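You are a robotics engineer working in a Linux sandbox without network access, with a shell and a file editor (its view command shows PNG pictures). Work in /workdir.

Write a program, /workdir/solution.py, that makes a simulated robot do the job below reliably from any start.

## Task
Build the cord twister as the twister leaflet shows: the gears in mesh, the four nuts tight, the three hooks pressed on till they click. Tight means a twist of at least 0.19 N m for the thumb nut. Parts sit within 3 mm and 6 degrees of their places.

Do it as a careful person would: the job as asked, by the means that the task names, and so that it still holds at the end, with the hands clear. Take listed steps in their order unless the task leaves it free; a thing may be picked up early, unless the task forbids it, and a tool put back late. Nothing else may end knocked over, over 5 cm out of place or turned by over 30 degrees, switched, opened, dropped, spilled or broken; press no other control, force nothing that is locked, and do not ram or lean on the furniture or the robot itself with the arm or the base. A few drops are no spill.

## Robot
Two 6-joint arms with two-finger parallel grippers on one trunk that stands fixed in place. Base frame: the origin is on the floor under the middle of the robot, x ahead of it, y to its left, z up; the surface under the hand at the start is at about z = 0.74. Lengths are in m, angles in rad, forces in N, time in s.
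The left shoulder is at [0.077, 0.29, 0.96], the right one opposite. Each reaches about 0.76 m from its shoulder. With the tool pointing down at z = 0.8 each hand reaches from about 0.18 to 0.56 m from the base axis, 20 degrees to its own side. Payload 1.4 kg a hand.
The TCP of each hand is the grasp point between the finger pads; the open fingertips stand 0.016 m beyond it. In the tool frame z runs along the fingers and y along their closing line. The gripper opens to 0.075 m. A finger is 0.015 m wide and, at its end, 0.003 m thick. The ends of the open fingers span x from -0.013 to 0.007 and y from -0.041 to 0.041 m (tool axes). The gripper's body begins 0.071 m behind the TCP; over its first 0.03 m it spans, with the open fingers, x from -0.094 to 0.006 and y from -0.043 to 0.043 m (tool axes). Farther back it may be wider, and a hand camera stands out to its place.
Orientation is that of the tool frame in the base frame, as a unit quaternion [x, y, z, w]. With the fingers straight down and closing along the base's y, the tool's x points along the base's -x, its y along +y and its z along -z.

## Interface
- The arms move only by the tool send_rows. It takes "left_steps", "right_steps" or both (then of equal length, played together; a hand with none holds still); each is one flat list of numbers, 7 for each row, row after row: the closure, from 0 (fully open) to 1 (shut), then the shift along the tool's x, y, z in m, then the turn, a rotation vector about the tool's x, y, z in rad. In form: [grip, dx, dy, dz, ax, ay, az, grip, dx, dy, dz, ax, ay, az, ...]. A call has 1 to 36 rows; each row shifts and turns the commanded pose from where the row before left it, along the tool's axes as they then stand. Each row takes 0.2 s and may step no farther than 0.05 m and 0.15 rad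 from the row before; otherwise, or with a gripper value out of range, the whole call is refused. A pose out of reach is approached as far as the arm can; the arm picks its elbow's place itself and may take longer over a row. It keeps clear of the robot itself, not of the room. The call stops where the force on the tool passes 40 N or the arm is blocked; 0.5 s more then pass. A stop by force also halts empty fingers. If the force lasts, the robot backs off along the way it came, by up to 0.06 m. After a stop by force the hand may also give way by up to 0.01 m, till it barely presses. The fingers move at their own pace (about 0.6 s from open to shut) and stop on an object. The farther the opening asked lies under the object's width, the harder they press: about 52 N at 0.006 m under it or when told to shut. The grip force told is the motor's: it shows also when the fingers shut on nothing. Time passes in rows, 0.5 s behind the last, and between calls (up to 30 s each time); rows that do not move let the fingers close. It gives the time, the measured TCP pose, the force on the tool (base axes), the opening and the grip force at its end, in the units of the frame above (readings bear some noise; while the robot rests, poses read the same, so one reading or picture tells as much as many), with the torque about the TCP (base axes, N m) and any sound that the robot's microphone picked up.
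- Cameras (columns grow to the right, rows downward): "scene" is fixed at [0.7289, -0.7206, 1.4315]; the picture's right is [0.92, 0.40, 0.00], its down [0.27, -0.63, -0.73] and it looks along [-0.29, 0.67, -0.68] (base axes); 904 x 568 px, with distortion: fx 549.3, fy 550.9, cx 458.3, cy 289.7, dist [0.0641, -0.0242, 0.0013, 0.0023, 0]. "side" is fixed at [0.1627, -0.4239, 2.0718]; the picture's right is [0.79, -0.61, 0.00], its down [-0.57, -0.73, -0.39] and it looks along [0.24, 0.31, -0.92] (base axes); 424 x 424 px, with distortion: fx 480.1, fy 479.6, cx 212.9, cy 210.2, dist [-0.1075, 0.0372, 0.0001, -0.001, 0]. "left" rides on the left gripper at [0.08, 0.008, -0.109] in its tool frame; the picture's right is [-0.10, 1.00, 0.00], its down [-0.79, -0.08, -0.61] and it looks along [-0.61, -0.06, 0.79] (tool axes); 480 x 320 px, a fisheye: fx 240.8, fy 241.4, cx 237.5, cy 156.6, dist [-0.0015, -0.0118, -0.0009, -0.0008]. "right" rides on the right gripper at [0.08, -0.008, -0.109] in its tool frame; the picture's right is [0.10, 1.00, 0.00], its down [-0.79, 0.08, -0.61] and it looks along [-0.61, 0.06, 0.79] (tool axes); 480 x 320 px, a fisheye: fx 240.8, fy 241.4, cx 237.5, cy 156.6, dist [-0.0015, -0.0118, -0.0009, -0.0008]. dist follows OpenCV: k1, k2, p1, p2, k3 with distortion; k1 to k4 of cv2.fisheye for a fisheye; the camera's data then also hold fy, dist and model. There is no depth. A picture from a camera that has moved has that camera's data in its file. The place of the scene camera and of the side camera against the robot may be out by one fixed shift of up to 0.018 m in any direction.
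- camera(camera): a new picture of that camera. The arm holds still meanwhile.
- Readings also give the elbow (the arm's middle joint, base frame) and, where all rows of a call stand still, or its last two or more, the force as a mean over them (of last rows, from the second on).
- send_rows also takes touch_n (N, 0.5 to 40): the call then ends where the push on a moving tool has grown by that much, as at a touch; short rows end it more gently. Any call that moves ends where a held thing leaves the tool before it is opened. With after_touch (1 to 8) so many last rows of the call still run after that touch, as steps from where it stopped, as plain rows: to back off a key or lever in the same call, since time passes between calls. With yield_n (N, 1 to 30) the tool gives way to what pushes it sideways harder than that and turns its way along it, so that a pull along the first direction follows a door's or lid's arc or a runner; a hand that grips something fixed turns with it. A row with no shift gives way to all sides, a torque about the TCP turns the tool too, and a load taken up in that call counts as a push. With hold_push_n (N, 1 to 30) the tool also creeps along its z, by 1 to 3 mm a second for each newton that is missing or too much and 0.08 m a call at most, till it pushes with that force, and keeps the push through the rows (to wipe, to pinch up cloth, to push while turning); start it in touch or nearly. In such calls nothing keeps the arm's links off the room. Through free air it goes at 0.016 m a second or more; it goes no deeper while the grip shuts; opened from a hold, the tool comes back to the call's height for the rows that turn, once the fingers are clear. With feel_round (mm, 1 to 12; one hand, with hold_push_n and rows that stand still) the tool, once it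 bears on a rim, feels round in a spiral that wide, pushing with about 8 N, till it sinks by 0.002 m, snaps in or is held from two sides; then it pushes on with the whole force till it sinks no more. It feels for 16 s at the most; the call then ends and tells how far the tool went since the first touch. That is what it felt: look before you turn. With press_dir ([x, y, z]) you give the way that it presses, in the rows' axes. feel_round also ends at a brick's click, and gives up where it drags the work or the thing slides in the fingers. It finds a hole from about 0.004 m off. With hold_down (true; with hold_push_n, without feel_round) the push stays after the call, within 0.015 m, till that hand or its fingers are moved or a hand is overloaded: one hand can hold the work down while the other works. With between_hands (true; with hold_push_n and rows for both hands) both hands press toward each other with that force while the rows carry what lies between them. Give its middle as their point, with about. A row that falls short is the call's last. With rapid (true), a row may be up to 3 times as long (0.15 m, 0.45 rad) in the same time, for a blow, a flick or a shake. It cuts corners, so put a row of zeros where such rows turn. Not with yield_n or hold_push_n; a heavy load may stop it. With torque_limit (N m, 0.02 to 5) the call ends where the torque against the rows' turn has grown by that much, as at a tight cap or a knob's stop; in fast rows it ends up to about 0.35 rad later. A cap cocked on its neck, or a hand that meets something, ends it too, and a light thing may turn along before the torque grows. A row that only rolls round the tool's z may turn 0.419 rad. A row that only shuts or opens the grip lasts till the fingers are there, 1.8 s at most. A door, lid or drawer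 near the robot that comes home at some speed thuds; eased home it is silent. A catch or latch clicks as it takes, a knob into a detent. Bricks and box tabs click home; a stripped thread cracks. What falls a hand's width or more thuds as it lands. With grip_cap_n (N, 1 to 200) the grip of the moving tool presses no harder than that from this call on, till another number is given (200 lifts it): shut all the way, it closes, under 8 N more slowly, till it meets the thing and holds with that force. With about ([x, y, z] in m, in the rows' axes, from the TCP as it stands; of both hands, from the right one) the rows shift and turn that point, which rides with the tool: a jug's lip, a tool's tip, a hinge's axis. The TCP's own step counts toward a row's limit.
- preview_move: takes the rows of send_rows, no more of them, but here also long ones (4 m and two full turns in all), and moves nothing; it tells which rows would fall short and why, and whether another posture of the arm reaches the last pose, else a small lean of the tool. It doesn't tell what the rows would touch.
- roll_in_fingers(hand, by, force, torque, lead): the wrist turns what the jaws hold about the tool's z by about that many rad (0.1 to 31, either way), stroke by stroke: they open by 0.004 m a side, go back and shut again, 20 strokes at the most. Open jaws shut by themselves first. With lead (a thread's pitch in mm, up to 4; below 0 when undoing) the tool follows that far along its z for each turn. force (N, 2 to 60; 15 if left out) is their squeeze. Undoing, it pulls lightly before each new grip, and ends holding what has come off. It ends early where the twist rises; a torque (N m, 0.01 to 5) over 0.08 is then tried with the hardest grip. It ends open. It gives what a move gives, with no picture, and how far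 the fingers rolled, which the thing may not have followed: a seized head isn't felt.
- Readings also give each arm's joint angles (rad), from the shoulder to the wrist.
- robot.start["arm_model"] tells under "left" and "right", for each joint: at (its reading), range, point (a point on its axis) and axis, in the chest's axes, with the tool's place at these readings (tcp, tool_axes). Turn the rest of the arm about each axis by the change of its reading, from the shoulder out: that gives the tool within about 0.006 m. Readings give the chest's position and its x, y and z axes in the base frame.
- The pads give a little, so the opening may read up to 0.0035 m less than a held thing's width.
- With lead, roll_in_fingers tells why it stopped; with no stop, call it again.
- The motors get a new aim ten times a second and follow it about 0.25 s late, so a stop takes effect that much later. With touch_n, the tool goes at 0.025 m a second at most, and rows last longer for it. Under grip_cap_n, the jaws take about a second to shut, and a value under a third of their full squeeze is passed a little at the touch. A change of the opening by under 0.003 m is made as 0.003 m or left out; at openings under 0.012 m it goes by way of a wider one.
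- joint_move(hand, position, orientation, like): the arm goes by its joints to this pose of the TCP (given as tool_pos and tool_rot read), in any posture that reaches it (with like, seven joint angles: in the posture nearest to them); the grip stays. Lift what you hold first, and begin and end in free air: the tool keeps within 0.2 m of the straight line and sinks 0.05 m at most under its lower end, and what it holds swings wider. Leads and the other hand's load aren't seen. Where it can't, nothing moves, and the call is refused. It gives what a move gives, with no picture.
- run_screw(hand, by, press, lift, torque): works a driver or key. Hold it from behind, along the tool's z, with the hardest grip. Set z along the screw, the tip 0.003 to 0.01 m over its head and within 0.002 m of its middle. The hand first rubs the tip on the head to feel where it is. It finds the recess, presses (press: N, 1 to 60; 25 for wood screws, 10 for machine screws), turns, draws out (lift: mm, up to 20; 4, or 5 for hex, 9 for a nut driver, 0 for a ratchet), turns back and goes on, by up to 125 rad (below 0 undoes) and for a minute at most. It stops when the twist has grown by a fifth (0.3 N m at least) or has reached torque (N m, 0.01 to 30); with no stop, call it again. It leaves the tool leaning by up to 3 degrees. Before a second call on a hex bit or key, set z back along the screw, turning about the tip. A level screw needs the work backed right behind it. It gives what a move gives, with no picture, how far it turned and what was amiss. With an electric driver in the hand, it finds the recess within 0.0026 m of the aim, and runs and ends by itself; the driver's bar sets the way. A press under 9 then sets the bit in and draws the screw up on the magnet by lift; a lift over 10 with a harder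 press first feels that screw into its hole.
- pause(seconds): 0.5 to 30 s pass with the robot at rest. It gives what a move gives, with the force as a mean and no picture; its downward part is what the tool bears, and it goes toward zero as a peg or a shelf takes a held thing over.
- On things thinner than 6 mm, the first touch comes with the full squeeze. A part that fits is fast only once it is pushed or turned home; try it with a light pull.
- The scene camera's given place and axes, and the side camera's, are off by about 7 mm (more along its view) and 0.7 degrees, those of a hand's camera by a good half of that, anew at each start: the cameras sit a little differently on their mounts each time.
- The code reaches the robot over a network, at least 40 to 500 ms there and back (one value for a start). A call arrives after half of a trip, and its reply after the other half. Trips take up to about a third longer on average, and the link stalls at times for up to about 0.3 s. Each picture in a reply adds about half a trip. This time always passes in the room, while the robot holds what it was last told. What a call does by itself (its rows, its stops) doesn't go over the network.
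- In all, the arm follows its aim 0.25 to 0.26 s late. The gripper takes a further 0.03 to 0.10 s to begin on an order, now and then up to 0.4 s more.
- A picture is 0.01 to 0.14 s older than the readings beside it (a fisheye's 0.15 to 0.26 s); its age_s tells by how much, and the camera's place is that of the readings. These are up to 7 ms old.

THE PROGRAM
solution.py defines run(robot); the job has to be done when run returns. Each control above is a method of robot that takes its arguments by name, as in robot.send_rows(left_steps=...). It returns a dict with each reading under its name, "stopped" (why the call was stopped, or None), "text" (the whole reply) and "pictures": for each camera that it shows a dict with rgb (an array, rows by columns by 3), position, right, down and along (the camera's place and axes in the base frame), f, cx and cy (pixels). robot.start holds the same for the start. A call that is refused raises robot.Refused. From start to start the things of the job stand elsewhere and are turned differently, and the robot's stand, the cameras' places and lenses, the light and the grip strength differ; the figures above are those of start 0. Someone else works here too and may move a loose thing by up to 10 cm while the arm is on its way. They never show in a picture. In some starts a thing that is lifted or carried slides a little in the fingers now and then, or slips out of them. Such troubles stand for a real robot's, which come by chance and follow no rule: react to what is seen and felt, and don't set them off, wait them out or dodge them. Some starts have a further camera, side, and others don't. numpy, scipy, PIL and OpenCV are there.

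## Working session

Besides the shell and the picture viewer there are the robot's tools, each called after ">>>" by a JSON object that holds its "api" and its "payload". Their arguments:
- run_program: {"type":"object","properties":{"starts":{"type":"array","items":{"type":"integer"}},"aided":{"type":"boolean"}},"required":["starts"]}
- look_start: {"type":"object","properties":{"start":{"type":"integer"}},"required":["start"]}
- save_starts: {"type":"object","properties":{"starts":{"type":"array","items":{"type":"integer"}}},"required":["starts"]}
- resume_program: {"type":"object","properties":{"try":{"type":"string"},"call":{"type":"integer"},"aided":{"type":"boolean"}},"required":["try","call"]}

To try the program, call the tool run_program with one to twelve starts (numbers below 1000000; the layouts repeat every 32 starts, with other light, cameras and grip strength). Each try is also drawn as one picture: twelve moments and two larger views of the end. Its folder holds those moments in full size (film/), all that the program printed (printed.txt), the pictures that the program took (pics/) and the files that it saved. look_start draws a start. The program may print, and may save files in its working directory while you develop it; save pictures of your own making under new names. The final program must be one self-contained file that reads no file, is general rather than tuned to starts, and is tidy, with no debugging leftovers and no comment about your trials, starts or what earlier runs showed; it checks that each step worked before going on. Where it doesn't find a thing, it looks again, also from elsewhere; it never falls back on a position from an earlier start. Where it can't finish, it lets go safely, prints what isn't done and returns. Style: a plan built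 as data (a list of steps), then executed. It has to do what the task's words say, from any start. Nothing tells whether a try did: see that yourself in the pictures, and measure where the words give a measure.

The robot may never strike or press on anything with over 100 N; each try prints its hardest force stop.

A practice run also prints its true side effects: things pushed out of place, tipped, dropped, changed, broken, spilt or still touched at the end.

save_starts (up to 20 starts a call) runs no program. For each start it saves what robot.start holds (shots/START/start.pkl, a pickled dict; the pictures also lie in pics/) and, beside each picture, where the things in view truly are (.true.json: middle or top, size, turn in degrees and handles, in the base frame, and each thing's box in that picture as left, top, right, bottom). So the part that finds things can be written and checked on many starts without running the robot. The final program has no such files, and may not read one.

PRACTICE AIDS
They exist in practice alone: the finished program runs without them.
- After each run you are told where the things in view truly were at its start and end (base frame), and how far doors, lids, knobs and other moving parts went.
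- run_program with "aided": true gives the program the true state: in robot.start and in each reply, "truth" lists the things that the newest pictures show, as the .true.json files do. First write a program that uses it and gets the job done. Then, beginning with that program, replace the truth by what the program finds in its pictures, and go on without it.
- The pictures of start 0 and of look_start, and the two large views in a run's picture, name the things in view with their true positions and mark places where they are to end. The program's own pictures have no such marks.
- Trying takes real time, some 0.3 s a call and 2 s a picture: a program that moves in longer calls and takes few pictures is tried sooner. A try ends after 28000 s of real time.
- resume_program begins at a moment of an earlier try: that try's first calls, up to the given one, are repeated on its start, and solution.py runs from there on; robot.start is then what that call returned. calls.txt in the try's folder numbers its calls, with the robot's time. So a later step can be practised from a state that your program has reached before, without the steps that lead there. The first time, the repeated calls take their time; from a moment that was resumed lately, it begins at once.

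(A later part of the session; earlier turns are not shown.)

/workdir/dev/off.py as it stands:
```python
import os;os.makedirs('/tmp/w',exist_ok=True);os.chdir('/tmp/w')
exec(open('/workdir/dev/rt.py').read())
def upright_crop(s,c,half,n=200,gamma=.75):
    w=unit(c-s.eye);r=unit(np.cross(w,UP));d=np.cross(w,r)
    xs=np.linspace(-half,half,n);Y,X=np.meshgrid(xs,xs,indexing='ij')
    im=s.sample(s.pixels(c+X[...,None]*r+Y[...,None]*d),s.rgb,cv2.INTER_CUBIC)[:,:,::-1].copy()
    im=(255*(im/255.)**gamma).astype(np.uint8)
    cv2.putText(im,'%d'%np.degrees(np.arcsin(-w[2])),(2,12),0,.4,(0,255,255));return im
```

```bash
cd /workdir && cat src/i_grasp.py src/l_finder.py
```

```text
# ---------------------------------------------------------------- grasps

SPARE_GAP, THIN = 10 * MM, 10 * MM
FLIPPED = about("x", np.pi)


def pad_contact(points):
    """Which points (x, y, z in the tool's axes) lie between the finger pads."""
    x, z = points[..., 0] / MM, points[..., 2] / MM
    return (z < 15.5) & (z > -14) & (x < 6) & (x > np.interp(-z, -FINGER_CUTS[:, 0], FINGER_CUTS[:, 1]) + 1)


class Kind:
    """A kind of part, of which the kit has count.

    It shows on the chart's layer colour, at the height over the bench. holds are the round sections (bottom, top,
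    diameter) that the fingers may pinch. tilts are those at which it lies on a flat top, leans those at which it may
    lean on an edge. rests maps the tilts at which it may be let go to the tilts at which it then lies. teeth is how
    often its outline repeats in a turn, 0 if it is round. meshes tells that its turn matters, and flips that both
    ends are alike. proof is how well its outline has to fit the pictures.
    """

    def __init__(self, name, count, shape, colour, height, holds, tilts, leans=(), rests=(), teeth=0, meshes=False,
                 flips=False, proof=0.43):
        self.name, self.count, self.shape, self.colour, self.height = name, count, shape, colour, height * MM
        self.tilts, self.leans, self.rests = tilts, leans, dict(rests)
        self.teeth, self.meshes, self.flips, self.proof = teeth, meshes, flips, proof
        self.core = np.mean(holds[0][:2]) * MM * UP
        tables = [self.pinches(*np.array(hold) * MM) for hold in holds]
        self.grasps, self.widths, self.flaws = (np.concatenate(column) for column in zip(*tables))
        self.slants = np.arctan2(self.grasps[:, 0, 2], -self.grasps[:, 2, 2])

    def pinches(self, bottom, top, width):
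        """Tool poses in the part's axes that close along its y, with their widths and what each lacks in hold."""
        pads = np.array([(-4, 0, 0), (-2, 0, 5), (0, 0, 9), (0, 0, 12.5), (-4, 0, 12.5), (3, 0, 12.5)]) * MM
        heights = np.linspace(bottom + 2 * MM, top - 2 * MM, 2 + int((top - bottom) / (7 * MM)))
        tilt, pad, height = grid(np.radians(np.arange(-180, 180, 5)), np.arange(len(pads)), heights)
        axes = tool_axes(0, tilt)
        grasps = pose(axes, np.outer(height, UP) - (axes @ pads[pad][..., None])[..., 0])
        line = apply(inverse(grasps), np.outer(np.arange(bottom + 0.25 * MM, top, 0.5 * MM), UP))
        errors = 1.5 * MM * np.array([(1, 0, 0), (-1, 0, 0), (0, 0, 1), (0, 0, -1)])
        contact = np.min([pad_contact(line + error).sum(1) for error in errors], 0) * 0.5 * MM
        free = clearance(hand_balls(width + 4 * MM), grasps, [Body(self.shape, pose())])
        good = (contact > 1.9 * MM) & (free > 1.5 * MM)
        ahead = np.min([clearance(hand_balls(width + SPARE_GAP), shifted(grasps, 3 * MM * grasps[:, :3, :3] @ error),
                                  [Body(self.shape, pose())]) for error in unit(errors[:3])], 0)
        on_hub = [clearance(hand_balls(width + 4 * MM), shifted(grasps, -sag * MM * UP), [Body(self.shape, pose())]) < 0
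                  for sag in (2.5, 3.5, 4.5)]
        flaws = (1.5 * np.clip(1 - contact / (10 * MM), 0, 1) ** 2 + np.array([0, 0, 0.1, 0.5, 1.2, 1.2])[pad]
                 + 0.4 * np.clip(1 - ahead / (2 * MM), 0, 1) + 0.5 * (width < THIN) * np.sum(on_hub, 0))
        return grasps[good], np.full(good.sum(), width), flaws[good]


class Stances:
    """The ways in which the hands can hold a part at any of the given frames, each with a cost.

    The costs first count reach and height alone; check adds the nearness of obstacles.
    """

    def __init__(self, hands, kind, frames, grasps, widths):
        self.hands, self.kind, self.frames = hands, kind, frames
        rise = frames[:, 2, :3] @ grasps[:, :3, :3].transpose(2, 1, 0)
        at, grasp = np.nonzero((rise[2] < -0.15) & (rise[0] < 0.7) & (abs(rise[1]) < 0.55))
        floors = np.minimum(apply(frames, kind.shape.skin)[..., 2].min(1), MAT_LEVEL).clip(TABLE_LEVEL)
        columns = []
        for k, hand in enumerate(hands):
            balls = hand.balls(20 * MM)
            balls = balls[ConvexHull(balls[:, :3]).vertices]
            for piece in np.array_split(np.arange(len(at)), 1 + len(at) // 20000):
                tools = frames[at[piece]] @ grasps[grasp[piece]]
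                margin = hand.margin(tools)
                heights = tools[:, 2, 3:] + tools[:, 2, :3] @ balls[:, :3].T - balls[:, 3]
                room = np.minimum(heights.min(1) - TABLE_LEVEL, heights[:, balls[:, 2] > 0].min(1) - floors[at[piece]])
                good = (margin > 0.02) & (room > LEAST_ROOM)
                tools, piece = tools[good], piece[good]
                cost = (np.clip(1 - margin[good] / 0.4, 0, 1) ** 2 + 0.6 * (1 + tools[:, 2, 2])
                        + 2 * abs(tools[:, 2, 1]) + 0.05 * abs(hand.joints(tools)[:, 5]) + hand.staleness(tools))
                columns.append((np.full(len(piece), k), at[piece], grasp[piece], tools, cost, crowding(room[good])))
        self.hand, self.at, self.grasp, self.tools, self.plain, crowded = map(np.concatenate, zip(*columns))
        self.widths, self.cost = widths[self.grasp], self.plain + crowded
        self.checked, self.ways = np.zeros(len(self.cost), bool), np.tile(UP, (len(self.cost), 1))

    def check(self, chosen, obstacles):
        """Finds the way in and out of the chosen stances, straight up or along the fingers, and their true costs."""
        own = [Body(self.kind.shape, pose())]
        for k, width in set(zip(self.hand[chosen], self.widths[chosen])):
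            these = chosen[(self.hand[chosen] == k) & (self.widths[chosen] == width)]
            hand, tools = self.hands[k], self.tools[these]
            balls, bodies = hand.balls(width + SPARE_GAP), obstacles(hand)
            to_part = inverse(self.frames[self.at[these]])

            def scrapes(ways):
                return np.any([clearance(balls, to_part @ shifted(tools, s * MM * ways), own) < 1.5 * MM
                               for s in (6, 14, 24)], 0)

            ways = np.where(scrapes(UP)[:, None], -tools[:, :3, 2], UP)
            path = [tools, shifted(tools, 15 * MM * UP), shifted(tools, HOVER * ways)]
            room = np.min([clearance(balls, frames, bodies) - extra * MM for frames, extra in zip(path, (0, 1, 3))], 0)
            blocked = (room < LEAST_ROOM) | scrapes(ways) | (hand.margin(path[2]) < 0.01)
            self.cost[these] = np.where(blocked, np.inf, self.plain[these] + crowding(room))
            self.checked[these], self.ways[these] = True, ways


HOVER, LEAST_ROOM = 35 * MM, 1.5 * MM


def crowding(room):
    return 2 * np.clip(1 - room / (6 * MM), 0, 1) ** 2


def spins(frame, start=0.0):
    return frame @ pose(about("z", start + np.radians(np.arange(0, 360, 10))))


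def laid_on(shape, axes, spot):
    """The frame with these axes in which the shape stands on the spot."""
    middle, lowest = axes @ shape.middle, (shape.skin @ axes[2]).min()
    return pose(axes, spot - [middle[0], middle[1], lowest])


def resting_frames(kind, spot):
    """Frames in which the part may be let go on the spot, and a label of the pose that each one ends in."""
    frames, labels = [], []
    for (tilt, rest), sign, yaw in itertools.product(kind.rests.items(), (1, -1), range(0, 360, 20)):
        if tilt or sign > 0:
            frames.append(laid_on(kind.shape, about("z", yaw * DEG) @ about("y", sign * tilt * DEG), spot))
            labels.append((*spot, rest, (yaw + 90 - 90 * sign) % 360 if rest % 180 else 0))
    return frames, labels


class Move:
    """One pick and put: the hand, its pose and way out at either end, and the part's frame at the far end."""

    def __init__(self, part, stances, pick, put, final, cost):
        self.hand, self.width = stances.hands[stances.hand[pick]], stances.widths[pick]
        self.pick, self.put, self.final, self.cost = stances.tools[pick], stances.tools[put], final, cost
        self.pick_way, self.put_way = stances.ways[pick], stances.ways[put]
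        self.goal = self.put @ inverse(self.pick) @ part.frame


def plan_move(hands, part, goals, spots, obstacles, dislikes=None):
    """The first move of the cheapest chain that takes the part to a goal, setting it down on spots if need be.

    goals are pairs of a frame and a cost, and dislikes further costs of the kind's grasps for the last move.
    The search runs over poses of the part and grasps, linked by stances.
    """
    kind, axes = part.kind, part.frame[:3, :3]
    level = np.arctan2(-axes[2, 1], -axes[2, 0]) if abs(axes[2, 2]) < 0.99 else 0.0
    ends = [(frame, cost) for frame, cost in goals] + [(flipped(f, kind), cost) for f, cost in goals if kind.flips]
    frames = [spins(frame, level) for frame in [part.frame] + [frame for frame, _ in ends]]
    extra = np.repeat([0] + [cost for _, cost in ends], 36)
    places = [0] * 36 + [1] * 36 * len(ends)
    phases = list(np.arange(len(places)) % (36 // np.gcd(36, kind.teeth))) if kind.meshes else [0] * len(places)
    names = {}
    for spot in spots:
        resting, labels = resting_frames(kind, spot)
        frames.append(np.array(resting).reshape(-1, 4, 4))
        places += [names.setdefault(label, 2 + len(names)) for label in labels]
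    stances = Stances(hands, kind, np.concatenate(frames), kind.grasps, kind.widths)
    padding = np.zeros(len(places) - len(extra), int)
    place, extra, phase = (np.r_[column, padding][stances.at] for column in (places, extra, phases))
    _, grasp = np.unique((phase * 2 + stances.hand) * len(kind.grasps) + stances.grasp, return_inverse=True)
    flaws = kind.flaws[stances.grasp]
    if dislikes is not None:
        extra = extra + (place == 1) * dislikes[stances.grasp]

    def least(index, values):
        found = np.full(max(len(names) + 2, index.max(initial=0) + 1), np.inf)
        np.minimum.at(found, index, values)
        return found

    def spread_from(source, leave, arrive):
        """Least costs from the source pose to each stance's pose and grasp."""
        at_pose = np.where(np.arange(len(names) + 2) == source, 0, np.inf)
        for _ in range(4 if spots else 1):
            in_hand = least(grasp, at_pose[place] + leave)
            at_pose = np.minimum(at_pose, least(place, in_hand[grasp] + arrive))
        return at_pose[place], in_hand[grasp]

    for _ in range(200):
        picks = np.where(place == 1, np.inf, stances.cost + flaws + 3 * (place > 1))
        puts = np.where(place == 0, np.inf, stances.cost + extra)
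        before_pick, before_put = spread_from(0, picks, puts)
        after_put, after_pick = spread_from(1, puts, picks)
        through = np.minimum(before_pick + picks + after_pick, before_put + puts + after_put)
        best = through.min(initial=np.inf)
        if np.isinf(best):
            return None
        if np.all(stances.checked[through < best + 1e-6]):
            pick = np.where(place == 0, picks + after_pick, np.inf).argmin()
            put = np.where(grasp == grasp[pick], puts + after_put, np.inf).argmin()
            return Move(part, stances, pick, put, place[put] == 1, best)
        waiting = np.flatnonzero(~stances.checked & np.isfinite(through))
        stances.check(waiting[np.argsort(through[waiting])[:150]], obstacles)
    return None


def flipped(frame, kind):
    return frame @ pose(FLIPPED, 2 * kind.shape.middle[2] * UP)


DRIVE = Kind("drive gear", 1, DRIVE_GEAR, "red", 30, [(43.2, 54.5, 15.8), (54.5, 68, 7.4), (34, 43.2, 53.5)],
             (0, 54, 133), (40, 68, 106, 120), {54: 54, 40: 54, 70: 54}, teeth=20)
PINION = Kind("small gear", 3, SMALL_GEAR, "detail", 16, [(20.8, 32.2, 15.8), (32.2, 50, 7.4)],
              (0, 39, 115), (25, 55, 98, 128), {39: 39, 55: 39}, teeth=12, meshes=True)
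SLEEVE = Kind("spacer", 4, SPACER, "dark", 14, [(0, 35.5, 15.8)],
              (0, 90), (74,), {0: 0, 90: 90, 180: 180}, flips=True, proof=0.56)
THUMB_NUT = Kind("thumb nut", 4, NUT, "yellow", 8, [(6, 14, 24.8)],
                 (0, 46, 90, 180), (14, 30, 60, 75, 110, 135, 160),
                 {0: 0, 12: 0, 50: 50, 65: 50, 90: 90, 100: 90, 180: 180}, proof=0.55)
STRAND_HOOK = Kind("hook", 3, HOOK, "detail", 8, [(0, 17, 17.4)],
                   (0, 90), (55, 73, 107), {0: 0, 12: 0, 90: 90}, teeth=1, proof=0.45)
LID = Kind("cover", 1, COVER, "yellow", 12, [(4, 22.5, 21.6)], (0,), teeth=1, meshes=True, proof=0.55)
KINDS = (LID, DRIVE, PINION, THUMB_NUT, SLEEVE, STRAND_HOOK)


class Part(Body):
    """A part of the kit. seat is where it has been fitted, and unsure tells that it may have moved."""

    def __init__(self, kind, frame, doubt):
        super().__init__(kind.shape, frame, doubt)
        self.kind, self.seat, self.unsure = kind, None, False


# ---------------------------------------------------------------- taking stock

SWEEP = [(-170, 300), (100, 300), (140, 170), (140, 50), (-170, 80), (-170, -80), (140, -50), (140, -170), (20, -330),
         (-170, -320)]
LEAST_FIT, GOOD_FIT = 0.3, 0.43


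class Finder(Cell):
    """Finds the loose parts: first their places on a chart of the bench, then their poses from close by."""

    def missing(self, kind):
        known = self.parts + [hand.part for hand in self.hands if hand.part]
        return max(0, kind.count - sum(part.kind is kind for part in known))

    def beware(self):
        """Keeps the hands above the height that the parts not yet found may have."""
        self.level = HIGH_LEVEL if self.missing(DRIVE) or self.missing(PINION) else LOW_LEVEL

    def on_bench(self, places, z):
        return apply(self.base.frame, np.c_[places, np.full(len(places), z)] * MM)

    def sweep(self, targets, elevation):
        return [self.look_at(target, 0.24, elevation) for target in targets]

    def take_stock(self):
        self.beware()
        self.survey += self.sweep(self.on_bench(SWEEP, -30), 75)
        self.fixtures += Chart(self.base, self.survey, self.others(), 20 * MM).cloth()
        for kind in KINDS:
            homes = self.on_bench(RACK_HOLES, 0) if kind is PINION else []
            self.search(kind, self.survey, homes)
        self.survey = []
        for kind in KINDS:
            self.find_again(kind)

    def find_again(self, kind, place=None):
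        """Finds the missing parts of the kind, around the place or else anywhere on the bench."""
        self.beware()
        if place is not None:
            self.search(kind, self.sweep(place + 70 * MM * ring_marks(0, 0, 0, 1)[::3, :3], 70))
        for elevation, strict in ((75, 1), (55, 0.85)):
            if self.missing(kind):
                self.search(kind, self.sweep(self.on_bench(SWEEP + [(0, 0)], -30), elevation), strict=strict)
        if self.missing(kind):
            raise Trouble(f"a {kind.name} is nowhere to be seen")

    def search(self, kind, shots, homes=(), strict=1, more=0):
        """Examines the homes and what looks like the kind in the shots, till the missing parts and more are found."""
        for home in homes:
            self.examine(kind, home)
        wanted = self.missing(kind) + more
        if wanted:
            screens = [body for body in self.fixtures[:1] + self.others() if (kind, body.shape) != (LID, RAILS)]
            chart = Chart(self.base, shots, screens, kind.height)
            for place in chart.places(kind)[:wanted + 5]:
                taken = any(np.linalg.norm(part.middle[:2] - place[:2]) < 16 * MM for part in self.parts)
                if wanted and not taken:
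                    wanted -= self.examine(kind, place, strict=strict)

    def supports(self, kind, place):
        """The heights of what a part of the kind may rest on at the place, the likeliest first."""
        if kind is PINION and np.linalg.norm((self.on_bench(RACK_HOLES, 0) - place)[:, :2], axis=1).min() < 10 * MM:
            return [PLATE_LEVEL - 4 * MM]
        levels = [PLATE_LEVEL + RAILS.high[2]] if kind is LID else []
        for body in self.fixtures + self.parts:
            if body.shape in (TABLE, MAT, RACK, BASE, COVER):
                slab, local = body.shape.corners[0], apply(inverse(body.frame), place)
                if np.all((local > slab.min(0))[:2] & (local < slab.max(0))[:2]):
                    levels.append(body.frame[2, 3] + slab[:, 2].max())
        return sorted(levels or [TABLE_LEVEL], reverse=True)[:1 + (kind is LID)]

    def examine(self, kind, place, last=None, strict=1):
        """Looks at the place from two sides, and notes the part of the kind there. last is a frame it may have."""
        levels = self.supports(kind, place)
        target = np.r_[place[:2], levels[0] + kind.height]
        distance, shots = max(0.16, 0.11 + 1.5 * kind.shape.radius), []
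        guesses = [] if last is None else [last]
        for count in (2, 3):
            while len(shots) < count:
                shots.append(self.look_at(target, distance, unlike=shots))
            found = [follow(kind, Body(kind.shape, frame, spread(4 * MM, 5 * DEG)), shots, self.others()) for frame in guesses]
            for level in levels:
                if all(score < kind.proof for _, score in found[len(guesses):]):
                    found.append(identify(kind, np.r_[target[:2], level + kind.height], level, shots, self.others()))
            body, score = likeliest(found, shots, self.others())
            if not 0.6 * LEAST_FIT < score < 1.2 * kind.proof:
                break
            guesses, target = [body.frame], body.middle
        if score < strict * kind.proof:
            return False
        self.parts.append(self.settled(kind, body))
        self.beware()
        return True

    def settled(self, kind, body):
        """The part at the body's pose, laid on what bears it."""
        axis, frame, lean = body.frame[:3, 2], body.frame, 4 * DEG
        tilt = min(np.radians(kind.tilts), key=lambda tilt: abs(tilt - np.arccos(axis[2])))
        if abs(tilt - np.arccos(axis[2])) < min(7 * DEG, 4 * MM / kind.shape.radius):
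            flat = np.r_[np.sin(tilt) * unit(axis[:2]), np.cos(tilt)]
            frame, lean = swung(frame, body.middle, align(axis, flat)), 0.7 * DEG
        skin = apply(frame, kind.shape.skin)
        feet = skin if lean > DEG else [np.r_[apply(frame, kind.core)[:2], skin[:, 2].min()]]
        sink = [min(foot[2] - np.array(self.supports(kind, foot)), key=abs) for foot in feet]
        doubt = spread(np.array([3, 3, 3.5]) * MM, [lean, lean, 3 * DEG]) + spin_doubt(frame, 5 * DEG)
        return Part(kind, shifted(frame, -min(sink) * (abs(min(sink)) < 8 * MM) * UP), doubt)

    def look_anew(self, part):
        """Finds a part that may have moved."""
        self.parts.remove(part)
        self.beware()
        if not self.examine(part.kind, part.middle, part.frame):
            self.find_again(part.kind, part.middle)
```

```bash
cd /workdir && cat src/j_find.py; cat dev/ed.py; cat dev/t85.py; cat dev/rt.py
```

```text
# ---------------------------------------------------------------- finding parts

CELL = 2 * MM
BENCH = np.array([(-244, -470), (240, 470)]) * MM


def tones(rgb):
    """Brightness (as a logarithm), yellowness and redness of colours."""
    red, green, blue = np.moveaxis(rgb, -1, 0)
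    total = red + green + blue + 25
    return np.stack([np.log(total), (green - blue) / total, (red - green) / total], -1)


def blurred(image, sigma):
    return cv2.GaussianBlur(np.asarray(image, np.float32), (0, 0), sigma / CELL)


def bench_level(base, points):
    """The height of the mat or the table under the points."""
    local = apply(inverse(base.frame), points)[..., :2]
    return np.where(((local > MAT.low[:2]) & (local < MAT.high[:2])).all(-1), MAT_LEVEL, TABLE_LEVEL)


class Chart:
    """The bench as seen from above, merged from several shots, at a height over it.

    Its layers tell how much detail, darkness, yellow and red each cell has beyond the bench around it.
    """

    def __init__(self, base, shots, screens, height):
        x, y = np.meshgrid(*[np.arange(low, high, CELL) for low, high in BENCH.T], indexing="ij")
        self.points = apply(base.frame, np.dstack([x, y, 0 * x]).reshape(-1, 3)).reshape(x.shape + (3,))
        self.points[..., 2] = bench_level(base, self.points) + height
        coarse = self.points[1::3, 1::3]
        total, self.weight = np.zeros(x.shape + (4,)), np.zeros(x.shape)
        for shot in shots:
            rays = coarse.reshape(-1, 3) - shot.eye
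            behind = shot.eye + rays * (1 - height / rays[:, 2:])
            seen = shot.shows(behind, screens, grown=3 * MM) & (apply(inverse(base.frame), behind)[:, 0] > TABLE.low[0])
            seen = cv2.resize(np.float32(seen).reshape(coarse.shape[:2]), x.shape[::-1]) > 0.5
            if seen.any():
                rays = self.points - shot.eye
                weight = seen * np.clip(blurred(seen, 4 * MM) * 2.5 - 1.2, 0, 1) * rays[..., 2] ** 2 / (rays * rays).sum(-1) ** 2.5
                total += weight[..., None] * self.measure(tones(shot.sample(shot.pixels(self.points))), seen)
                self.weight += weight
        self.layer = dict(zip(("detail", "dark", "yellow", "red"), np.moveaxis(total, -1, 0) / (self.weight + 3)))

    @staticmethod
    def measure(tone, seen):
        def mean(values, sigma):
            return blurred(values * seen[..., None], sigma) / (blurred(seen, sigma)[..., None] + 0.02)

        smooth = mean(tone, 3 * MM)
        across, down = np.gradient(tone[..., 0])
        xx, xy, yy = np.moveaxis(mean(np.dstack([across * across, across * down, down * down]), 5 * MM), -1, 0)
        detail = np.sqrt(np.maximum((xx + yy) / 2 - np.hypot((xx - yy) / 2, xy), 0))
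        dark = mean(tone, 30 * MM)[..., 0] - smooth[..., 0]
        return np.dstack([detail, dark, smooth[..., 1:] - np.median(tone[seen][:, 1:], 0)])

    def places(self, kind):
        """Places that look like a part of the kind, the likeliest first."""
        layer, (size, least) = self.layer[kind.colour], LOOKS[kind.colour]
        if kind is LID:
            layer, size, least = np.minimum(layer, 0.1), 40 * MM, 0.04
        plain = np.clip(1.5 - np.hypot(self.layer["yellow"], self.layer["red"]) / 0.1, 0, 1)
        layer = blurred(layer * (plain if kind.colour in ("dark", "detail") else 1), size)
        top = cv2.dilate(layer, cv2.getStructuringElement(cv2.MORPH_ELLIPSE, (2 * int(20 * MM / CELL) + 1,) * 2))
        cells = np.argwhere((layer >= top) & (layer > least))
        return [self.points[cell] for cell in sorted(map(tuple, cells), key=lambda cell: -layer[cell])]

    def cloth(self):
        """The blue-green cloth as a body, if it is on the chart."""
        teal = cv2.erode(np.uint8(self.layer["red"] < -0.1), np.ones((7, 7), np.uint8))
        count, labels, stats, _ = cv2.connectedComponentsWithStats(teal)
        if count < 2 or stats[1:, 4].max() < 100:
            return []
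        rim = self.points[labels == 1 + stats[1:, 4].argmax()][:, :2] / MM
        return [Body(Shape(hulls=[[(x, y, z) for x, y in rim[ConvexHull(rim).vertices] for z in (0, 55)]]),
                     pose(place=TABLE_LEVEL * UP))]


# For each layer of the chart: the size of a part's mark on it, and the least height of that mark.
LOOKS = {"red": (12 * MM, 0.06), "yellow": (4 * MM, 0.07), "dark": (4 * MM, 0.3), "detail": (5 * MM, 0.03)}


def find_leaflet(base, shots):
    """The leaflet's body, from the step in brightness along its foot and its sides."""
    slope = unit(LEAFLET.corners[0][1] - LEAFLET.corners[0][0])
    foot = np.outer(np.linspace(-0.15, 0.15, 16), [0, 1, 0])
    sides = np.vstack([np.outer(np.linspace(0.02, 0.12, 6), slope) + [0, y, 0] for y in (-0.212, 0.212)])

    def best(frames, edge, inward):
        total = 0
        for shot in shots:
            points = apply(frames, np.vstack([edge + 7 * MM * inward, edge - 7 * MM * inward])).reshape(-1, 3)
            light = tones(shot.sample(shot.pixels(points).reshape(len(frames), -1, 2)))[..., 0].reshape(len(frames), 2, -1)
            seen = shot.shows(points).reshape(light.shape).all(1)
            total = total + (np.clip(light[:, 0] - light[:, 1], -0.4, 0.4) * seen).sum(1)
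        return frames[total.argmax()]

    ahead, yaw = grid(np.arange(-34, 50, 3) * MM, np.radians(np.arange(-10, 11, 2)))
    frame = best(base.frame @ pose(about("z", yaw), LEAFLET_PLACE + np.outer(ahead, [1, 0, 0])), foot, slope)
    along = frame @ pose(place=np.outer(np.arange(-60, 61, 3) * MM, [0, 1, 0]))
    return Body(LEAFLET, best(along, sides, -np.sign(sides) * [0, 1, 0]))


def attitudes(tilt, fineness=22):
    """Rotations that give a part's axis the tilt (in degrees), with headings all round."""
    count = 1 + int(fineness * abs(np.sin(tilt * DEG)))
    return about("z", np.arange(count) * 2 * np.pi / count) @ about("y", tilt * DEG)


def colour_fits(kind, shot, body):
    """Whether the picture has the kind's colour where the body is."""
    inner = apply(body.frame, 0.3 * body.shape.middle + 0.7 * body.shape.skin)
    around = body.middle + ring_marks(0, 0, 0, body.shape.radius + 8 * MM, 4 * MM)[:, :3]
    light, yellow, red = np.moveaxis(tones(shot.sample(shot.pixels(inner)))
                                     - np.median(tones(shot.sample(shot.pixels(around))), 0), -1, 0)
    share = {"red": red > 0.1, "yellow": (yellow > 0.05) & (red < 2 * yellow), "dark": light < -0.5,
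             "detail": (np.hypot(yellow, red) < 0.1) & (light > -0.9)}[kind.colour].mean()
    return share > 0.4


def sheen(shot, hook):
    """By how much the brightness of the hook's barrel changes more round it than along it, as that of bare metal does."""
    facing = heading(apply(inverse(hook.frame), shot.eye))
    angle, z = np.meshgrid(facing + np.arcsin(np.linspace(-0.8, 0.8, 11)), np.linspace(3, 14, 6))
    points = apply(hook.frame, np.dstack([8.7 * np.cos(angle), 8.7 * np.sin(angle), z]) * MM)
    light = tones(shot.sample(shot.pixels(points)))[..., 0]
    profile = np.median(light, 0)
    return np.median(abs(np.diff(profile))) - abs(light - profile).mean()


def follow(kind, body, shots, others):
    """The body after matching it in the shots, which may disagree a little, and how well it fits them."""
    for shot in shots + shots:
        body = track(Body(body.shape, body.frame, body.doubt + spread(3 * MM, 1 * DEG)), shot, others)[0]
    body = Body(body.shape, body.frame, spread(3 * MM, 0.5 * DEG))
    bodies, scores, shares = map(np.array, zip(*[track(body, shot, others) for shot in shots]))
    if kind is STRAND_HOOK and body.frame[2, 2] < 0.99:
        scores += 2.5 * np.clip(max(map(sheen, shots, bodies)) - 0.035, -0.04, 0.02)
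    core = apply(body.frame, kind.core)[None]
    solids = [other for other in others if isinstance(other, Part) or other.shape in (RACK, STOPS)]
    clashes = any(solid.distance(core)[0] < 4.5 * MM for solid in solids)
    likely = not clashes and any(colour_fits(kind, shot, body) for shot in shots)
    return body, likely * scores @ shares / max(shares.sum(), 0.55 * len(shots))


def likeliest(fits, shots, others):
    """Of pairs of a body and how well it fits the shots, the best; the more of it is in view, the better."""
    return max(fits, key=lambda fit: fit[1] * sum(len(shot.outline(fit[0], others)[0]) for shot in shots) ** 0.25)


def red_outlines(place, level, shots, others):
    """Frames of the drive gear on the level whose outline is most like the red patch near the place."""
    frames = [[laid_on(DRIVE_GEAR, axes, np.r_[place[:2], level]) for axes in attitudes(tilt, 60)]
              for tilt in DRIVE.tilts + DRIVE.leans]
    views = []
    for shot in shots:
        across = about("z", heading(place - shot.eye))[:, 1]
        offsets = np.stack(grid(*[np.arange(-54, 55, 3) * MM] * 2), -1)
        points = place + offsets @ [across, np.cross(across, unit(place - shot.eye))]
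        points = points[shot.shows(points, [body for body in others if body.shape is not MAT])]
        red = tones(shot.sample(shot.pixels(points)))[:, 2] > 0.24 if len(points) else []
        if np.sum(red) > 10:
            views.append((shot, 2 * points - shot.eye, red))

    def covering(frame):
        overlap, shifts = 0, [np.zeros(3)] * (not views)
        for shot, behind, red in views:
            shifts.append(np.zeros(3))
            for _ in range(3):
                covered = Body(DRIVE_DISC, shifted(frame, shifts[-1])).hides(shot.eye, behind)
                if covered.any():
                    seen, due = shot.on_level(shot.pixels([behind[red].mean(0), behind[covered].mean(0)]), place[2])
                    shifts[-1] = shifts[-1] + seen - due
            overlap += (red & covered).sum() / (red | covered).sum()
        return overlap, shifted(frame, np.mean(shifts, 0))

    peaks = []
    for ring in frames:
        found = [covering(frame) for frame in ring]
        peaks += [found[k] for k in range(len(ring)) if found[k][0] >= max(found[k - 1][0], found[k + 1 - len(ring)][0])]
    return [frame for _, frame in sorted(peaks, key=lambda peak: -peak[0])[:5]]


def identify(kind, place, level, shots, others):
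    """The pose of a part of the kind that rests on the level near the place, and how well it fits the shots."""
    shape = kind.shape
    doubt = spread(np.array([1, 1, 0.3]) * np.clip(0.3 * shape.radius, 6 * MM, 12 * MM), 7 * DEG)
    others = [b for b in others if b.distance(place[None], 0.15)[0] < 0.15]

    def rough(frame):
        return sum(shot.slide(Body(shape, frame, doubt), others)[1] for shot in shots)

    def tried(frame, flaw, count):
        fits = [follow(kind, Body(shape, twisted, doubt), shots, others)
                for twisted in sorted(frame @ twists, key=rough, reverse=True)[:count]]
        return [(body, score - flaw) for body, score in fits]

    steps = {0: 1, 1: 60 if kind is LID else 8}.get(kind.teeth, 3)
    twists = pose(about("z", np.arange(steps) * 2 * np.pi / max(kind.teeth, 1) / steps))
    if kind is DRIVE:
        fits = [found for frame in red_outlines(place, level, shots, others) for found in tried(frame, -0.06, 2)]
        return likeliest(fits, shots, others)
    guesses = []
    for tilt in kind.tilts + kind.leans:
        frames = [laid_on(shape, axes, np.r_[place[:2], level]) for axes in attitudes(tilt)]
        if kind is STRAND_HOOK:
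            frames += [shifted(frame, (place - apply(frame, kind.core)) * [1, 1, 0]) for frame in frames]
        flaw = 0.04 * (tilt in kind.leans)
        scores = np.array([rough(frame) for frame in frames]) - 2 * flaw
        guesses += [(score + (score == scores.max() and not flaw), frame, flaw) for score, frame in zip(scores, frames)]
    guesses = sorted(guesses, key=lambda guess: -guess[0])[:10]
    fits = [found for _, frame, flaw in guesses for found in tried(frame, flaw, max(1, 6 // len(guesses)))]
    best = likeliest(fits, shots, others)[0].frame
    if not kind.meshes:
        fits += tried(best, 0, 2) + tried(best @ pose(FLIPPED, 2 * kind.core), 0, 3)
    return likeliest(fits, shots, others)
import sys
def sub(f,old,new):
    p='/workdir/src/'+[x for x in __import__('os').listdir('/workdir/src') if x.startswith(f)][0] if '.' not in f else '/workdir/'+f
    s=open(p).read()
    if s.count(old)!=1: print('!!! FAILED',f,s.count(old),old[:70]);return
    open(p,'w').write(s.replace(old,new))
def cut(f,start,end,new):
    p='/workdir/src/'+[x for x in __import__('os').listdir('/workdir/src') if x.startswith(f)][0] if '.' not in f else '/workdir/'+f
    s=open(p).read()
    if s.count(start)!=1: print('!!! FAILED',f,s.count(start),start[:70]);return
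    i=s.index(start);j=s.index(end,i+1) if end else len(s)
    open(p,'w').write(s[:i]+new+s[j:])
import sys;__name__='x'
exec(open('/workdir/dev/t84.py').read())
def cv(shared,own,train,P=P0,loose=1):
    th=total(shared,own,P,loose)[1];E={'ins':[],'id':[]};X=[]
    for s,L in lin.items():
        K,J,e=system(L,own,P,loose);e=e+(np.stack([L['F'][n] for n in shared],-1)@th if shared else 0);tr=np.isin(L['tag'],train);w=np.ones(len(e))
        for it in range(5):
            W=(L['W']*np.sqrt(w)[:,None,None])[tr];A=(W@J[tr]).reshape(-1,J.shape[-1]);x=-np.linalg.solve(K+A.T@A,A.T@(W@e[tr][...,None]).ravel())
            res=e+J@x;w=1/np.sqrt(1+((L['W']@res[...,None])**2).sum((1,2))/12)
        tcp=np.array([g['F'][:3,3] for g in L['G']]);B=L['d']['base'][:3,3];at=res[:,:3]+np.cross(res[:,3:],tcp-B)
        near=np.linalg.norm(tcp-B,axis=1)<.15
        E['ins'].append(np.c_[at,res[:,3:]][(L['tag']=='ins')&near]);E['id'].append(np.c_[at,res[:,3:]][np.isin(L['tag'],['id','ins'])&~near]);X.append(x)
    f=lambda e:f'{np.sqrt((e[:,:3]**2).sum(1).mean())*1e3:.2f} (z {np.sqrt((e[:,2]**2).mean())*1e3:.2f} max {np.linalg.norm(e[:,:3],axis=1).max()*1e3:.1f})/{np.degrees(np.sqrt((e[:,3:]**2).sum(1).mean())):.2f}'
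    print(shared,[n for n,_ in own],train,'near',f(np.vstack(E['ins'])),'far',f(np.vstack(E['id'])),th.round(4));return np.array(X)
T=[('tilty',.01)]
cv([],[],['cal']);cv([],[],['cal','ov']);cv([],T,['cal']);X=cv([],T,['cal','ov']);print(dg(X[:,-2:]).T)
cv([],T+[('tiltx',.005)],['cal','ov'])
cv(['tool2'],T,['cal']);cv(['tool2'],T,['cal','ov']);cv([],T+[('tool2',.004)],['cal','ov']);cv(['tool2','tilty'],[],['cal','ov']);cv(['tool2','tilty'],T,['cal','ov'])
cv(['tool2','tau3','sgn3','sin24'],T,['cal','ov']);X=cv(['tool2','tau3','sgn3','sin24','tau1','tilty'],T,['cal','ov'])
print(dg(X[:,4:10].std(0)),mm(X[:,10:13].std(0)),dg(X[:,-2:]).T)
# dev runtime: exec'd by the dev solution.py
import glob,sys,pickle,os,time,types,traceback
sys.path[:0]=['/workdir']
_src=''.join(open(f).read() for f in sorted(glob.glob('/workdir/src/*.py')))
open('program.py','w').write(_src)
M=types.ModuleType('prog');sys.modules['prog']=M
exec(compile(_src,os.path.abspath('program.py'),'exec'),M.__dict__)
globals().update({k:v for k,v in M.__dict__.items() if not k.startswith('__')})
np.set_printoptions(precision=4,suppress=True,linewidth=200)
_log=open('log.txt','a')
def say(*a): print(*a,file=_log,flush=True)
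def mm(v,n=1): return (np.asarray(v)*1e3).round(n)
def dg(v,n=1): return np.degrees(v).round(n)
def pdiff(a,b): d=difference(a,b);return f'{mm(d[:3])}mm {dg(d[3:])}deg'
T0=time.time()
class Spy:
    def __init__(s,robot,calls=0):
        s.r=robot;s.start=robot.start;s.Refused=robot.Refused;s.n=calls;s.truth={};s.last_truth=robot.start.get('truth');s.verbose=True
    def __getstate__(s): return {'n':s.n}
    def __getattr__(s,name):
        if name.startswith('__') or name=='r': raise AttributeError(name)
        def call(**kw):
            if time.time()-T0>globals().get('LIMIT',2400): raise TimeoutError('LIMIT')
            r=getattr(s.r,name)(**kw);s.n+=1
            if r.get('truth') is not None: s.last_truth=r['truth']
            if name=='camera': say(f'#{s.n} camera',kw['camera'])
            else:
                h='left' if 'left_steps' in kw or kw.get('hand')=='left' else 'right'
                o={k:(np.round(v,3).tolist() if not isinstance(v,(str,bool)) else v) for k,v in kw.items() if not k.endswith('_steps')}
                extra=[l for l in r['text'].split('\n') if not l.startswith(('left_','right_','time','chest','truth')) and l.strip() and 'joints allow' not in l]
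                say(f"#{s.n} t={r['time']:.1f} {name[:9]} {h[0]} {len(kw.get(h+'_steps',[]))//7} {o or ''} p={mm(r[h+'_tool_pos'])} F={r[h+'_contact_force']} T={r[h+'_ft_torque']} w={r[h+'_grip_width']*1e3:.1f} g={r[h+'_gripper_force']}",' | '.join(extra)[:400])
            return r
        return call
def _shot_get(s):
    d=dict(s.__dict__);[d.pop(k,None) for k in('image','slant','grain')];return d
def _shot_set(s,d):
    s.__dict__.update(d);s.prepare()
M.Shot.__getstate__=_shot_get;M.Shot.__setstate__=_shot_set
class _P(pickle.Pickler):
    def persistent_id(s,o):
        if isinstance(o,Spy): return 'robot'
        if isinstance(o,(M.Shape,getattr(M,'Kind',M.Shape))):
            for k,v in M.__dict__.items():
                if v is o: return k
def dump(o,f): _P(open(f,'wb')).dump(o)
def undump(f,robot=None):
    class U(pickle.Unpickler):
        def persistent_load(s,k): return robot if k=='robot' else M.__dict__[k]
    return U(open(f,'rb')).load()
def checkpoint(cell,name):
    dump(cell,f'cp_{name}.pkl');say(f'== checkpoint {name} call {cell.robot.n}')
def draw(shot,bodies,z=3,others=(),centre=None,half=60,gamma=1):
    im=cv2.resize(shot.rgb[:,:,::-1],None,fx=z,fy=z,interpolation=cv2.INTER_CUBIC)
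    if gamma!=1: im=(255*(im/255.)**gamma).astype(np.uint8)
    for k,b in enumerate(bodies):
        for u in shot.outline(b,others)[1]: cv2.circle(im,tuple(int(round(x)) for x in (u+.5)*z-.5),1,[(255,0,255),(0,255,255),(255,255,0)][k%3],-1)
    if centre is not None:
        u=shot.pixels(centre) if len(centre)==3 else np.array(centre,float)
        im=cv2.getRectSubPix(im,(int(2*half*z),int(2*half*z)),tuple(np.clip(np.round(u*z),0,np.array(im.shape[1::-1])-1)))
    return im
from mont import mont
KINDS_BY={'drive gear':DRIVE,'small gear':PINION,'spacer':SLEEVE,'thumb nut':THUMB_NUT,'strand hook':STRAND_HOOK,'gear cover':LID}
_track=M.track;TRACKS=[];LASTT=[]
def _tr(body,shot,others=(),*a,**k):
    b,sc,sh=_track(body,shot,others,*a,**k);LASTT.append((b,sc));del LASTT[:-5]
    if VERBOSE[0]:
        name=[k for k,v in M.__dict__.items() if v is body.shape];name=name[0] if name else '?'
        n=len(TRACKS);TRACKS.append(0)
        say(f'    track{n} {name} sc {sc:.2f} sh {sh:.2f} moved {pdiff(b.frame,body.frame)} sd {mm(np.sqrt(np.diag(b.doubt))[:3])} at {mm(b.frame[:3,3])}')
        if VERBOSE[0]>1:
            os.makedirs('ov',exist_ok=True);half=min(200,int(max(body.shape.radius*1.3,.03)*240/np.linalg.norm(b.middle-shot.eye)))
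            z=max(2,int(round(150/half)));im=draw(shot,[b],z,others,centre=b.middle,half=half,gamma=.75)
            cv2.imwrite(f'ov/{n:03d}.jpg',im)
    return b,sc,sh
VERBOSE=[0];M.track=_tr
def seed_truth(cell,T):
    for t in T:
        k=KINDS_BY[t['name']];R=about('z',np.radians(t['yaw']+(90 if k is LID else 0)))@about('y',np.radians(t['tilt']))
        cell.parts.append(Part(k,pose(R,np.array(t['centre'])-R@k.shape.middle),spread([.003,.003,.001],np.radians([.3,.3,3]))))
def seat_frame(cell,x,y,z): return cell.base.frame@pose(place=np.array([x,y,z])*MM)
def klog(hand):
    q=hand.arm.joints(hand.reading);dq=hand.arm.joints(hand.command)-q
    _,J=jacobian(lambda s:difference(hand.arm.forward(q+s),hand.arm.forward(q)),np.zeros(6))
    tau=J.T@np.r_[hand.force,hand.reply[hand.side+'_ft_torque']]
    print(*dq,*tau,file=open('k.txt','a'))
```

```bash
cd /workdir && cat dev/t84.py; echo ------; cat dev/t83.py | head -60; echo -----; cat dev/t80.py; grep -n "stand\b" src/*.py dev/mock.py dev/off.py
```

```text
exec(open('/workdir/dev/off.py').read())
lin=undump('/workdir/dev/lin.pkl')
def geom(L):
    G=[]
    for q,k in zip(L['q'],L['k']):
        arm=L['d']['arms'][k];head,sh,el,pi,sw,ro=q;out,side,lean=arm._plane(np.array(head));A=np.array
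        p2=arm.root+arm.stand_off*out;p3=p2+arm.upper*lean(A(sh));p4=p3+arm.fore*lean(A(sh+el-arm.crook));p5=p4+arm.neck*lean(A(sh+el+pi));F=arm.forward(q)
        ax=[turn_vector((arm.forward(q+1e-6*u)@inverse(F))[:3,:3])/1e-6 for u in np.eye(6)]
        G.append(dict(p=[arm.root,p2,p3,p4,p5,p5],ax=ax,F=F,out=out,side=side))
    return G
for L in lin.values():
    L['G']=geom(L);L['Jq']=np.array([L['J'][v][:,4+15*k:4+15*k+6] for v,k in enumerate(L['k'])]);L['Jp']=np.array([L['J'][v][:,4+15*k+6:4+15*k+9] for v,k in enumerate(L['k'])]);L['Jm']=np.array([L['J'][v][:,4+15*k+9:4+15*k+15] for v,k in enumerate(L['k'])])
def tau(g,j):
    F=g['F'];ms=[(.6,(g['p'][1]+g['p'][2])/2,2),(.5,g['p'][2],2),(.4,(g['p'][2]+g['p'][3])/2,3),(.4,g['p'][3],3),(.35,g['p'][4],4),(.8,apply(F,[-.03,0,-.11]),6)]
    return sum(m*9.8*np.cross(c-g['p'][j],-UP)@g['ax'][j] for m,c,n in ms if n>j)
def jf(j,f): return lambda L:L['Jq'][:,:,j]*np.array([f(q,g) for q,g in zip(L['q'],L['G'])])[:,None]
def pf(f): return lambda L:np.einsum('vij,vj->vi',L['Jp'],np.array([f(q,g) for q,g in zip(L['q'],L['G'])]))
FE={}
for j in range(6):
    FE[f'off{j}']=jf(j,lambda q,g:1);FE[f'gain{j}']=jf(j,lambda q,g,j=j:q[j]-[0,.7,1.3,.7,0,0][j])
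    FE[f'sin{j}']=jf(j,lambda q,g,j=j:np.sin(q[j]));FE[f'cos{j}']=jf(j,lambda q,g,j=j:np.cos(q[j]))
    FE[f'sin2{j}']=jf(j,lambda q,g,j=j:np.sin(2*q[j]));FE[f'cos2{j}']=jf(j,lambda q,g,j=j:np.cos(2*q[j]))
    if j: FE[f'tau{j}']=jf(j,lambda q,g,j=j:tau(g,j));FE[f'sgn{j}']=jf(j,lambda q,g,j=j:np.tanh(tau(g,j)/.03))
for j in(1,2,3): FE[f'len{j}']=pf(lambda q,g,j=j:g['p'][j+1]-g['p'][j])
FE['so']=pf(lambda q,g:g['out']);FE['lat']=pf(lambda q,g:g['side'])
for i in range(3): FE[f'tool{i}']=pf(lambda q,g,i=i:g['F'][:3,i])
def rot(ax): return lambda L:np.array([np.r_[np.cross(ax(g),L['d']['base'][:3,3]-g['p'][0]),ax(g)] for g in L['G']])
FE['tiltx']=rot(lambda g:np.eye(3)[0]);FE['tilty']=rot(lambda g:np.eye(3)[1]);FE['twist']=rot(lambda g:g['out'])
for L in lin.values(): L['F']={n:f(L) for n,f in FE.items()}
P0=np.r_[np.radians([.6,.8,.8,2.5,2.5,2.5]),8*MM,2*MM,1*MM]
def system(L,own,P,loose,tags=None):
    d=L['d'];C=block_diag(np.diag(np.r_[.1,.1,.3*MM,1]**2),np.diag(P**2),d['mounts'][0][1]*loose**2,np.diag(P**2),d['mounts'][1][1]*loose**2,*[[[sd**2]] for n,sd in own for k in(0,1)])
    J=np.concatenate([L['J']]+[(L['F'][n]*(L['k']==k)[:,None])[...,None] for n,sd in own for k in(0,1)],-1)
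    return np.linalg.inv(C),J,L['e0']-L['J']@L['x']
def total(shared,own=(),P=P0,loose=1,show=False):
    th=np.zeros(len(shared));ws={s:np.ones(len(L['q'])) for s,L in lin.items()}
    for it in range(4):
        N=1e-6*np.eye(len(shared));b=np.zeros(len(shared));keep=[]
        for s,L in lin.items():
            K,J,e=system(L,own,P,loose);F=np.stack([L['F'][n] for n in shared],-1) if shared else np.zeros(e.shape+(0,))
            W=L['W']*np.sqrt(ws[s])[:,None,None];A=(W@J).reshape(-1,J.shape[-1]);B=(W@F).reshape(len(A),-1);r=(W@e[...,None]).ravel()
            H=np.linalg.inv(K+A.T@A);N+=B.T@B-B.T@A@H@A.T@B;b+=B.T@r-B.T@A@H@A.T@r;keep.append((s,L,K,J,e,F,A,B,r,H))
        th=-np.linalg.solve(N,b) if shared else th;cost=0;R=[]
        for s,L,K,J,e,F,A,B,r,H in keep:
            x=-H@A.T@(r+B@th);res=e+J@x+F@th;c2=((L['W']@res[...,None])**2).sum((1,2));ws[s]=1/np.sqrt(1+c2/12)
            cost+=(24*(np.sqrt(1+c2/12)-1)).sum()+x@K@x-np.linalg.slogdet(H)[1]-np.linalg.slogdet(K)[1];R.append(res)
    R=np.vstack(R);return cost,th,np.sqrt((R[:,:3]**2).sum(1).mean())*1e3,np.degrees(np.sqrt((R[:,3:]**2).sum(1).mean()))
if __name__=='__main__':
  shared,own=[],[];print(total(shared))
  for step in range(9):
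    c=[(total(shared+[n],own)[0],n,None) for n in FE if n not in shared]+[(total(shared,own+[(n,sd)])[0],n,sd) for n,sd in [(n,.003 if n in('so','lat') or n[:4]=='tool' else .01) for n in FE if n[:3] not in('off','tau')] if (n,sd) not in own]
    c.sort(key=lambda e:e[0]);_,n,sd=c[0]
    if sd: own.append((n,sd))
    else: shared.append(n)
    r=total(shared,own);print(n,sd,round(r[0]),r[1].round(4),round(r[2],2),round(r[3],2),[(round(a),b,c_) for a,b,c_ in c[1:4]],flush=True)
------
# linearised study: per-start parameters marginalised, shared features tested
import sys;__name__='x'
exec(open('/workdir/dev/t82.py').read())
TAGS=['cal','ov','id','ins']
def chain(arm,q):
    head,sh,el,pi,sw,ro=q.T;out,side,lean=arm._plane(head);tot=sh+el+pi
    p2=arm.root+arm.stand_off*out;p3=p2+arm.upper*lean(sh);p4=p3+arm.fore*lean(sh+el-arm.crook);p5=p4+arm.neck*lean(tot)
    F=arm.forward(q);return [np.tile(arm.root,(len(q),1)),p2,p3,p4,p5,p5],F,out,side,lean
lin={}
for s,d in D.items():
    S=setup(d,TAGS);x,_=solve(d,S,np.r_[np.radians([3]*6),[.03]*3],3)
    e0=np.vstack(errs(d,S,x));J=np.stack([(np.vstack(errs(d,S,x+1e-6*u))-e0)/1e-6 for u in np.eye(34)],-1)
    lin[s]=dict(x=x,e0=e0,J=J,W=np.vstack([S[0][2],S[1][2]]),q=np.vstack([S[0][0],S[1][0]]),k=np.r_[[0]*len(S[0][0]),[1]*len(S[1][0])],tag=np.array([r['tag'] for k in(0,1) for r in S[k][3]]),d=d)
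dump(lin,'/workdir/dev/lin.pkl')
-----
# dataset of base views for calibration studies
exec(open('/workdir/dev/off.py').read())
out={}
for s in sys.argv[2:]:
    d=f'/workdir/runs/039_start{s}';c=undump(d+'/cp_1.pkl');rec=[]
    def add(shot,others,tag,held=()):
        if not shot.shows(c.base.frame[None,:3,3])[0] and not shot.shows(apply(c.base.frame,BASE.corners[0])).any(): return
        b,sc,sh=_track(Body(BASE,c.base.frame,spread(.004,.01)),shot,list(others)+list(held))
        b=fit(Body(BASE,b.frame,spread(.01,.05)),[shot],list(others)+list(held),sigmas=(1.5,1,1));sc,sh=shot.match(b,list(others)+list(held))
        if sc>.5 and sh>.35: rec.append(dict(side=shot.hand.side,q=shot.hand.arm.joints(shot.reading),seen=inverse(shot.frame)@b.frame,doubt=b.doubt,tag=tag,sc=sc,sh=sh,err=difference(b.frame,c.base.frame)))
    for k,sh in enumerate(c.survey): add(sh,[],'ov' if k<8 else 'cal')
    for f in sorted(glob.glob(d+'/id/*.pkl'))[:16]:
        for sh in undump(f)[3]: add(sh,[],'id')
    seenq=[]
    for f in sorted(glob.glob(d+'/ins/*.pkl')):
        load,kind,sh,others,T=undump(f)
        if any(getattr(o,'seat',None) and o.kind is LID for o in others): break
        q=sh.hand.arm.joints(sh.reading)
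        if kind is LID or any(abs(q-p).max()<.05 for p in seenq): continue
        seenq.append(q);add(sh,[o for o in others if o.shape is not BASE],'ins',[Body(load.shape,sh.tool@load.frame)])
    mounts=[find_mount(h,[x for x in c.survey[8:] if x.hand is h]) for h in c.hands]
    out[s]=dict(rec=rec,arms=[h.arm for h in c.hands],mounts=mounts,told=[h.told_mount for h in c.hands],base=c.base.frame,fit=[(h.offsets,h.stand,h.mount) for h in c.hands],truth=[t for t in T if 'base' in t['name']])
    print(s,{t:sum(r['tag']==t for r in rec) for t in('ov','cal','id','ins')},flush=True)
dump(out,f'/workdir/dev/calset{sys.argv[1]}.pkl')
src/d_parts.py:62:# The robot's own stand, in the robot's axes.
src/f_hand.py:60:        self.mount, self.offsets, self.stand = self.told_mount, np.zeros(6), np.zeros(3)
src/f_hand.py:78:        return self.arm.joints(shifted(frame, -self.stand)) - self.offsets
src/f_hand.py:81:        return shifted(self.arm.forward(joints + self.offsets), self.stand)
src/f_hand.py:104:        """Bodies around the hand and its forearm as they stand."""
src/h_calibrate.py:49:            hand.offsets, hand.stand, hand.mount = own[:6], own[6:9], nudged(mount, own[9:])
```

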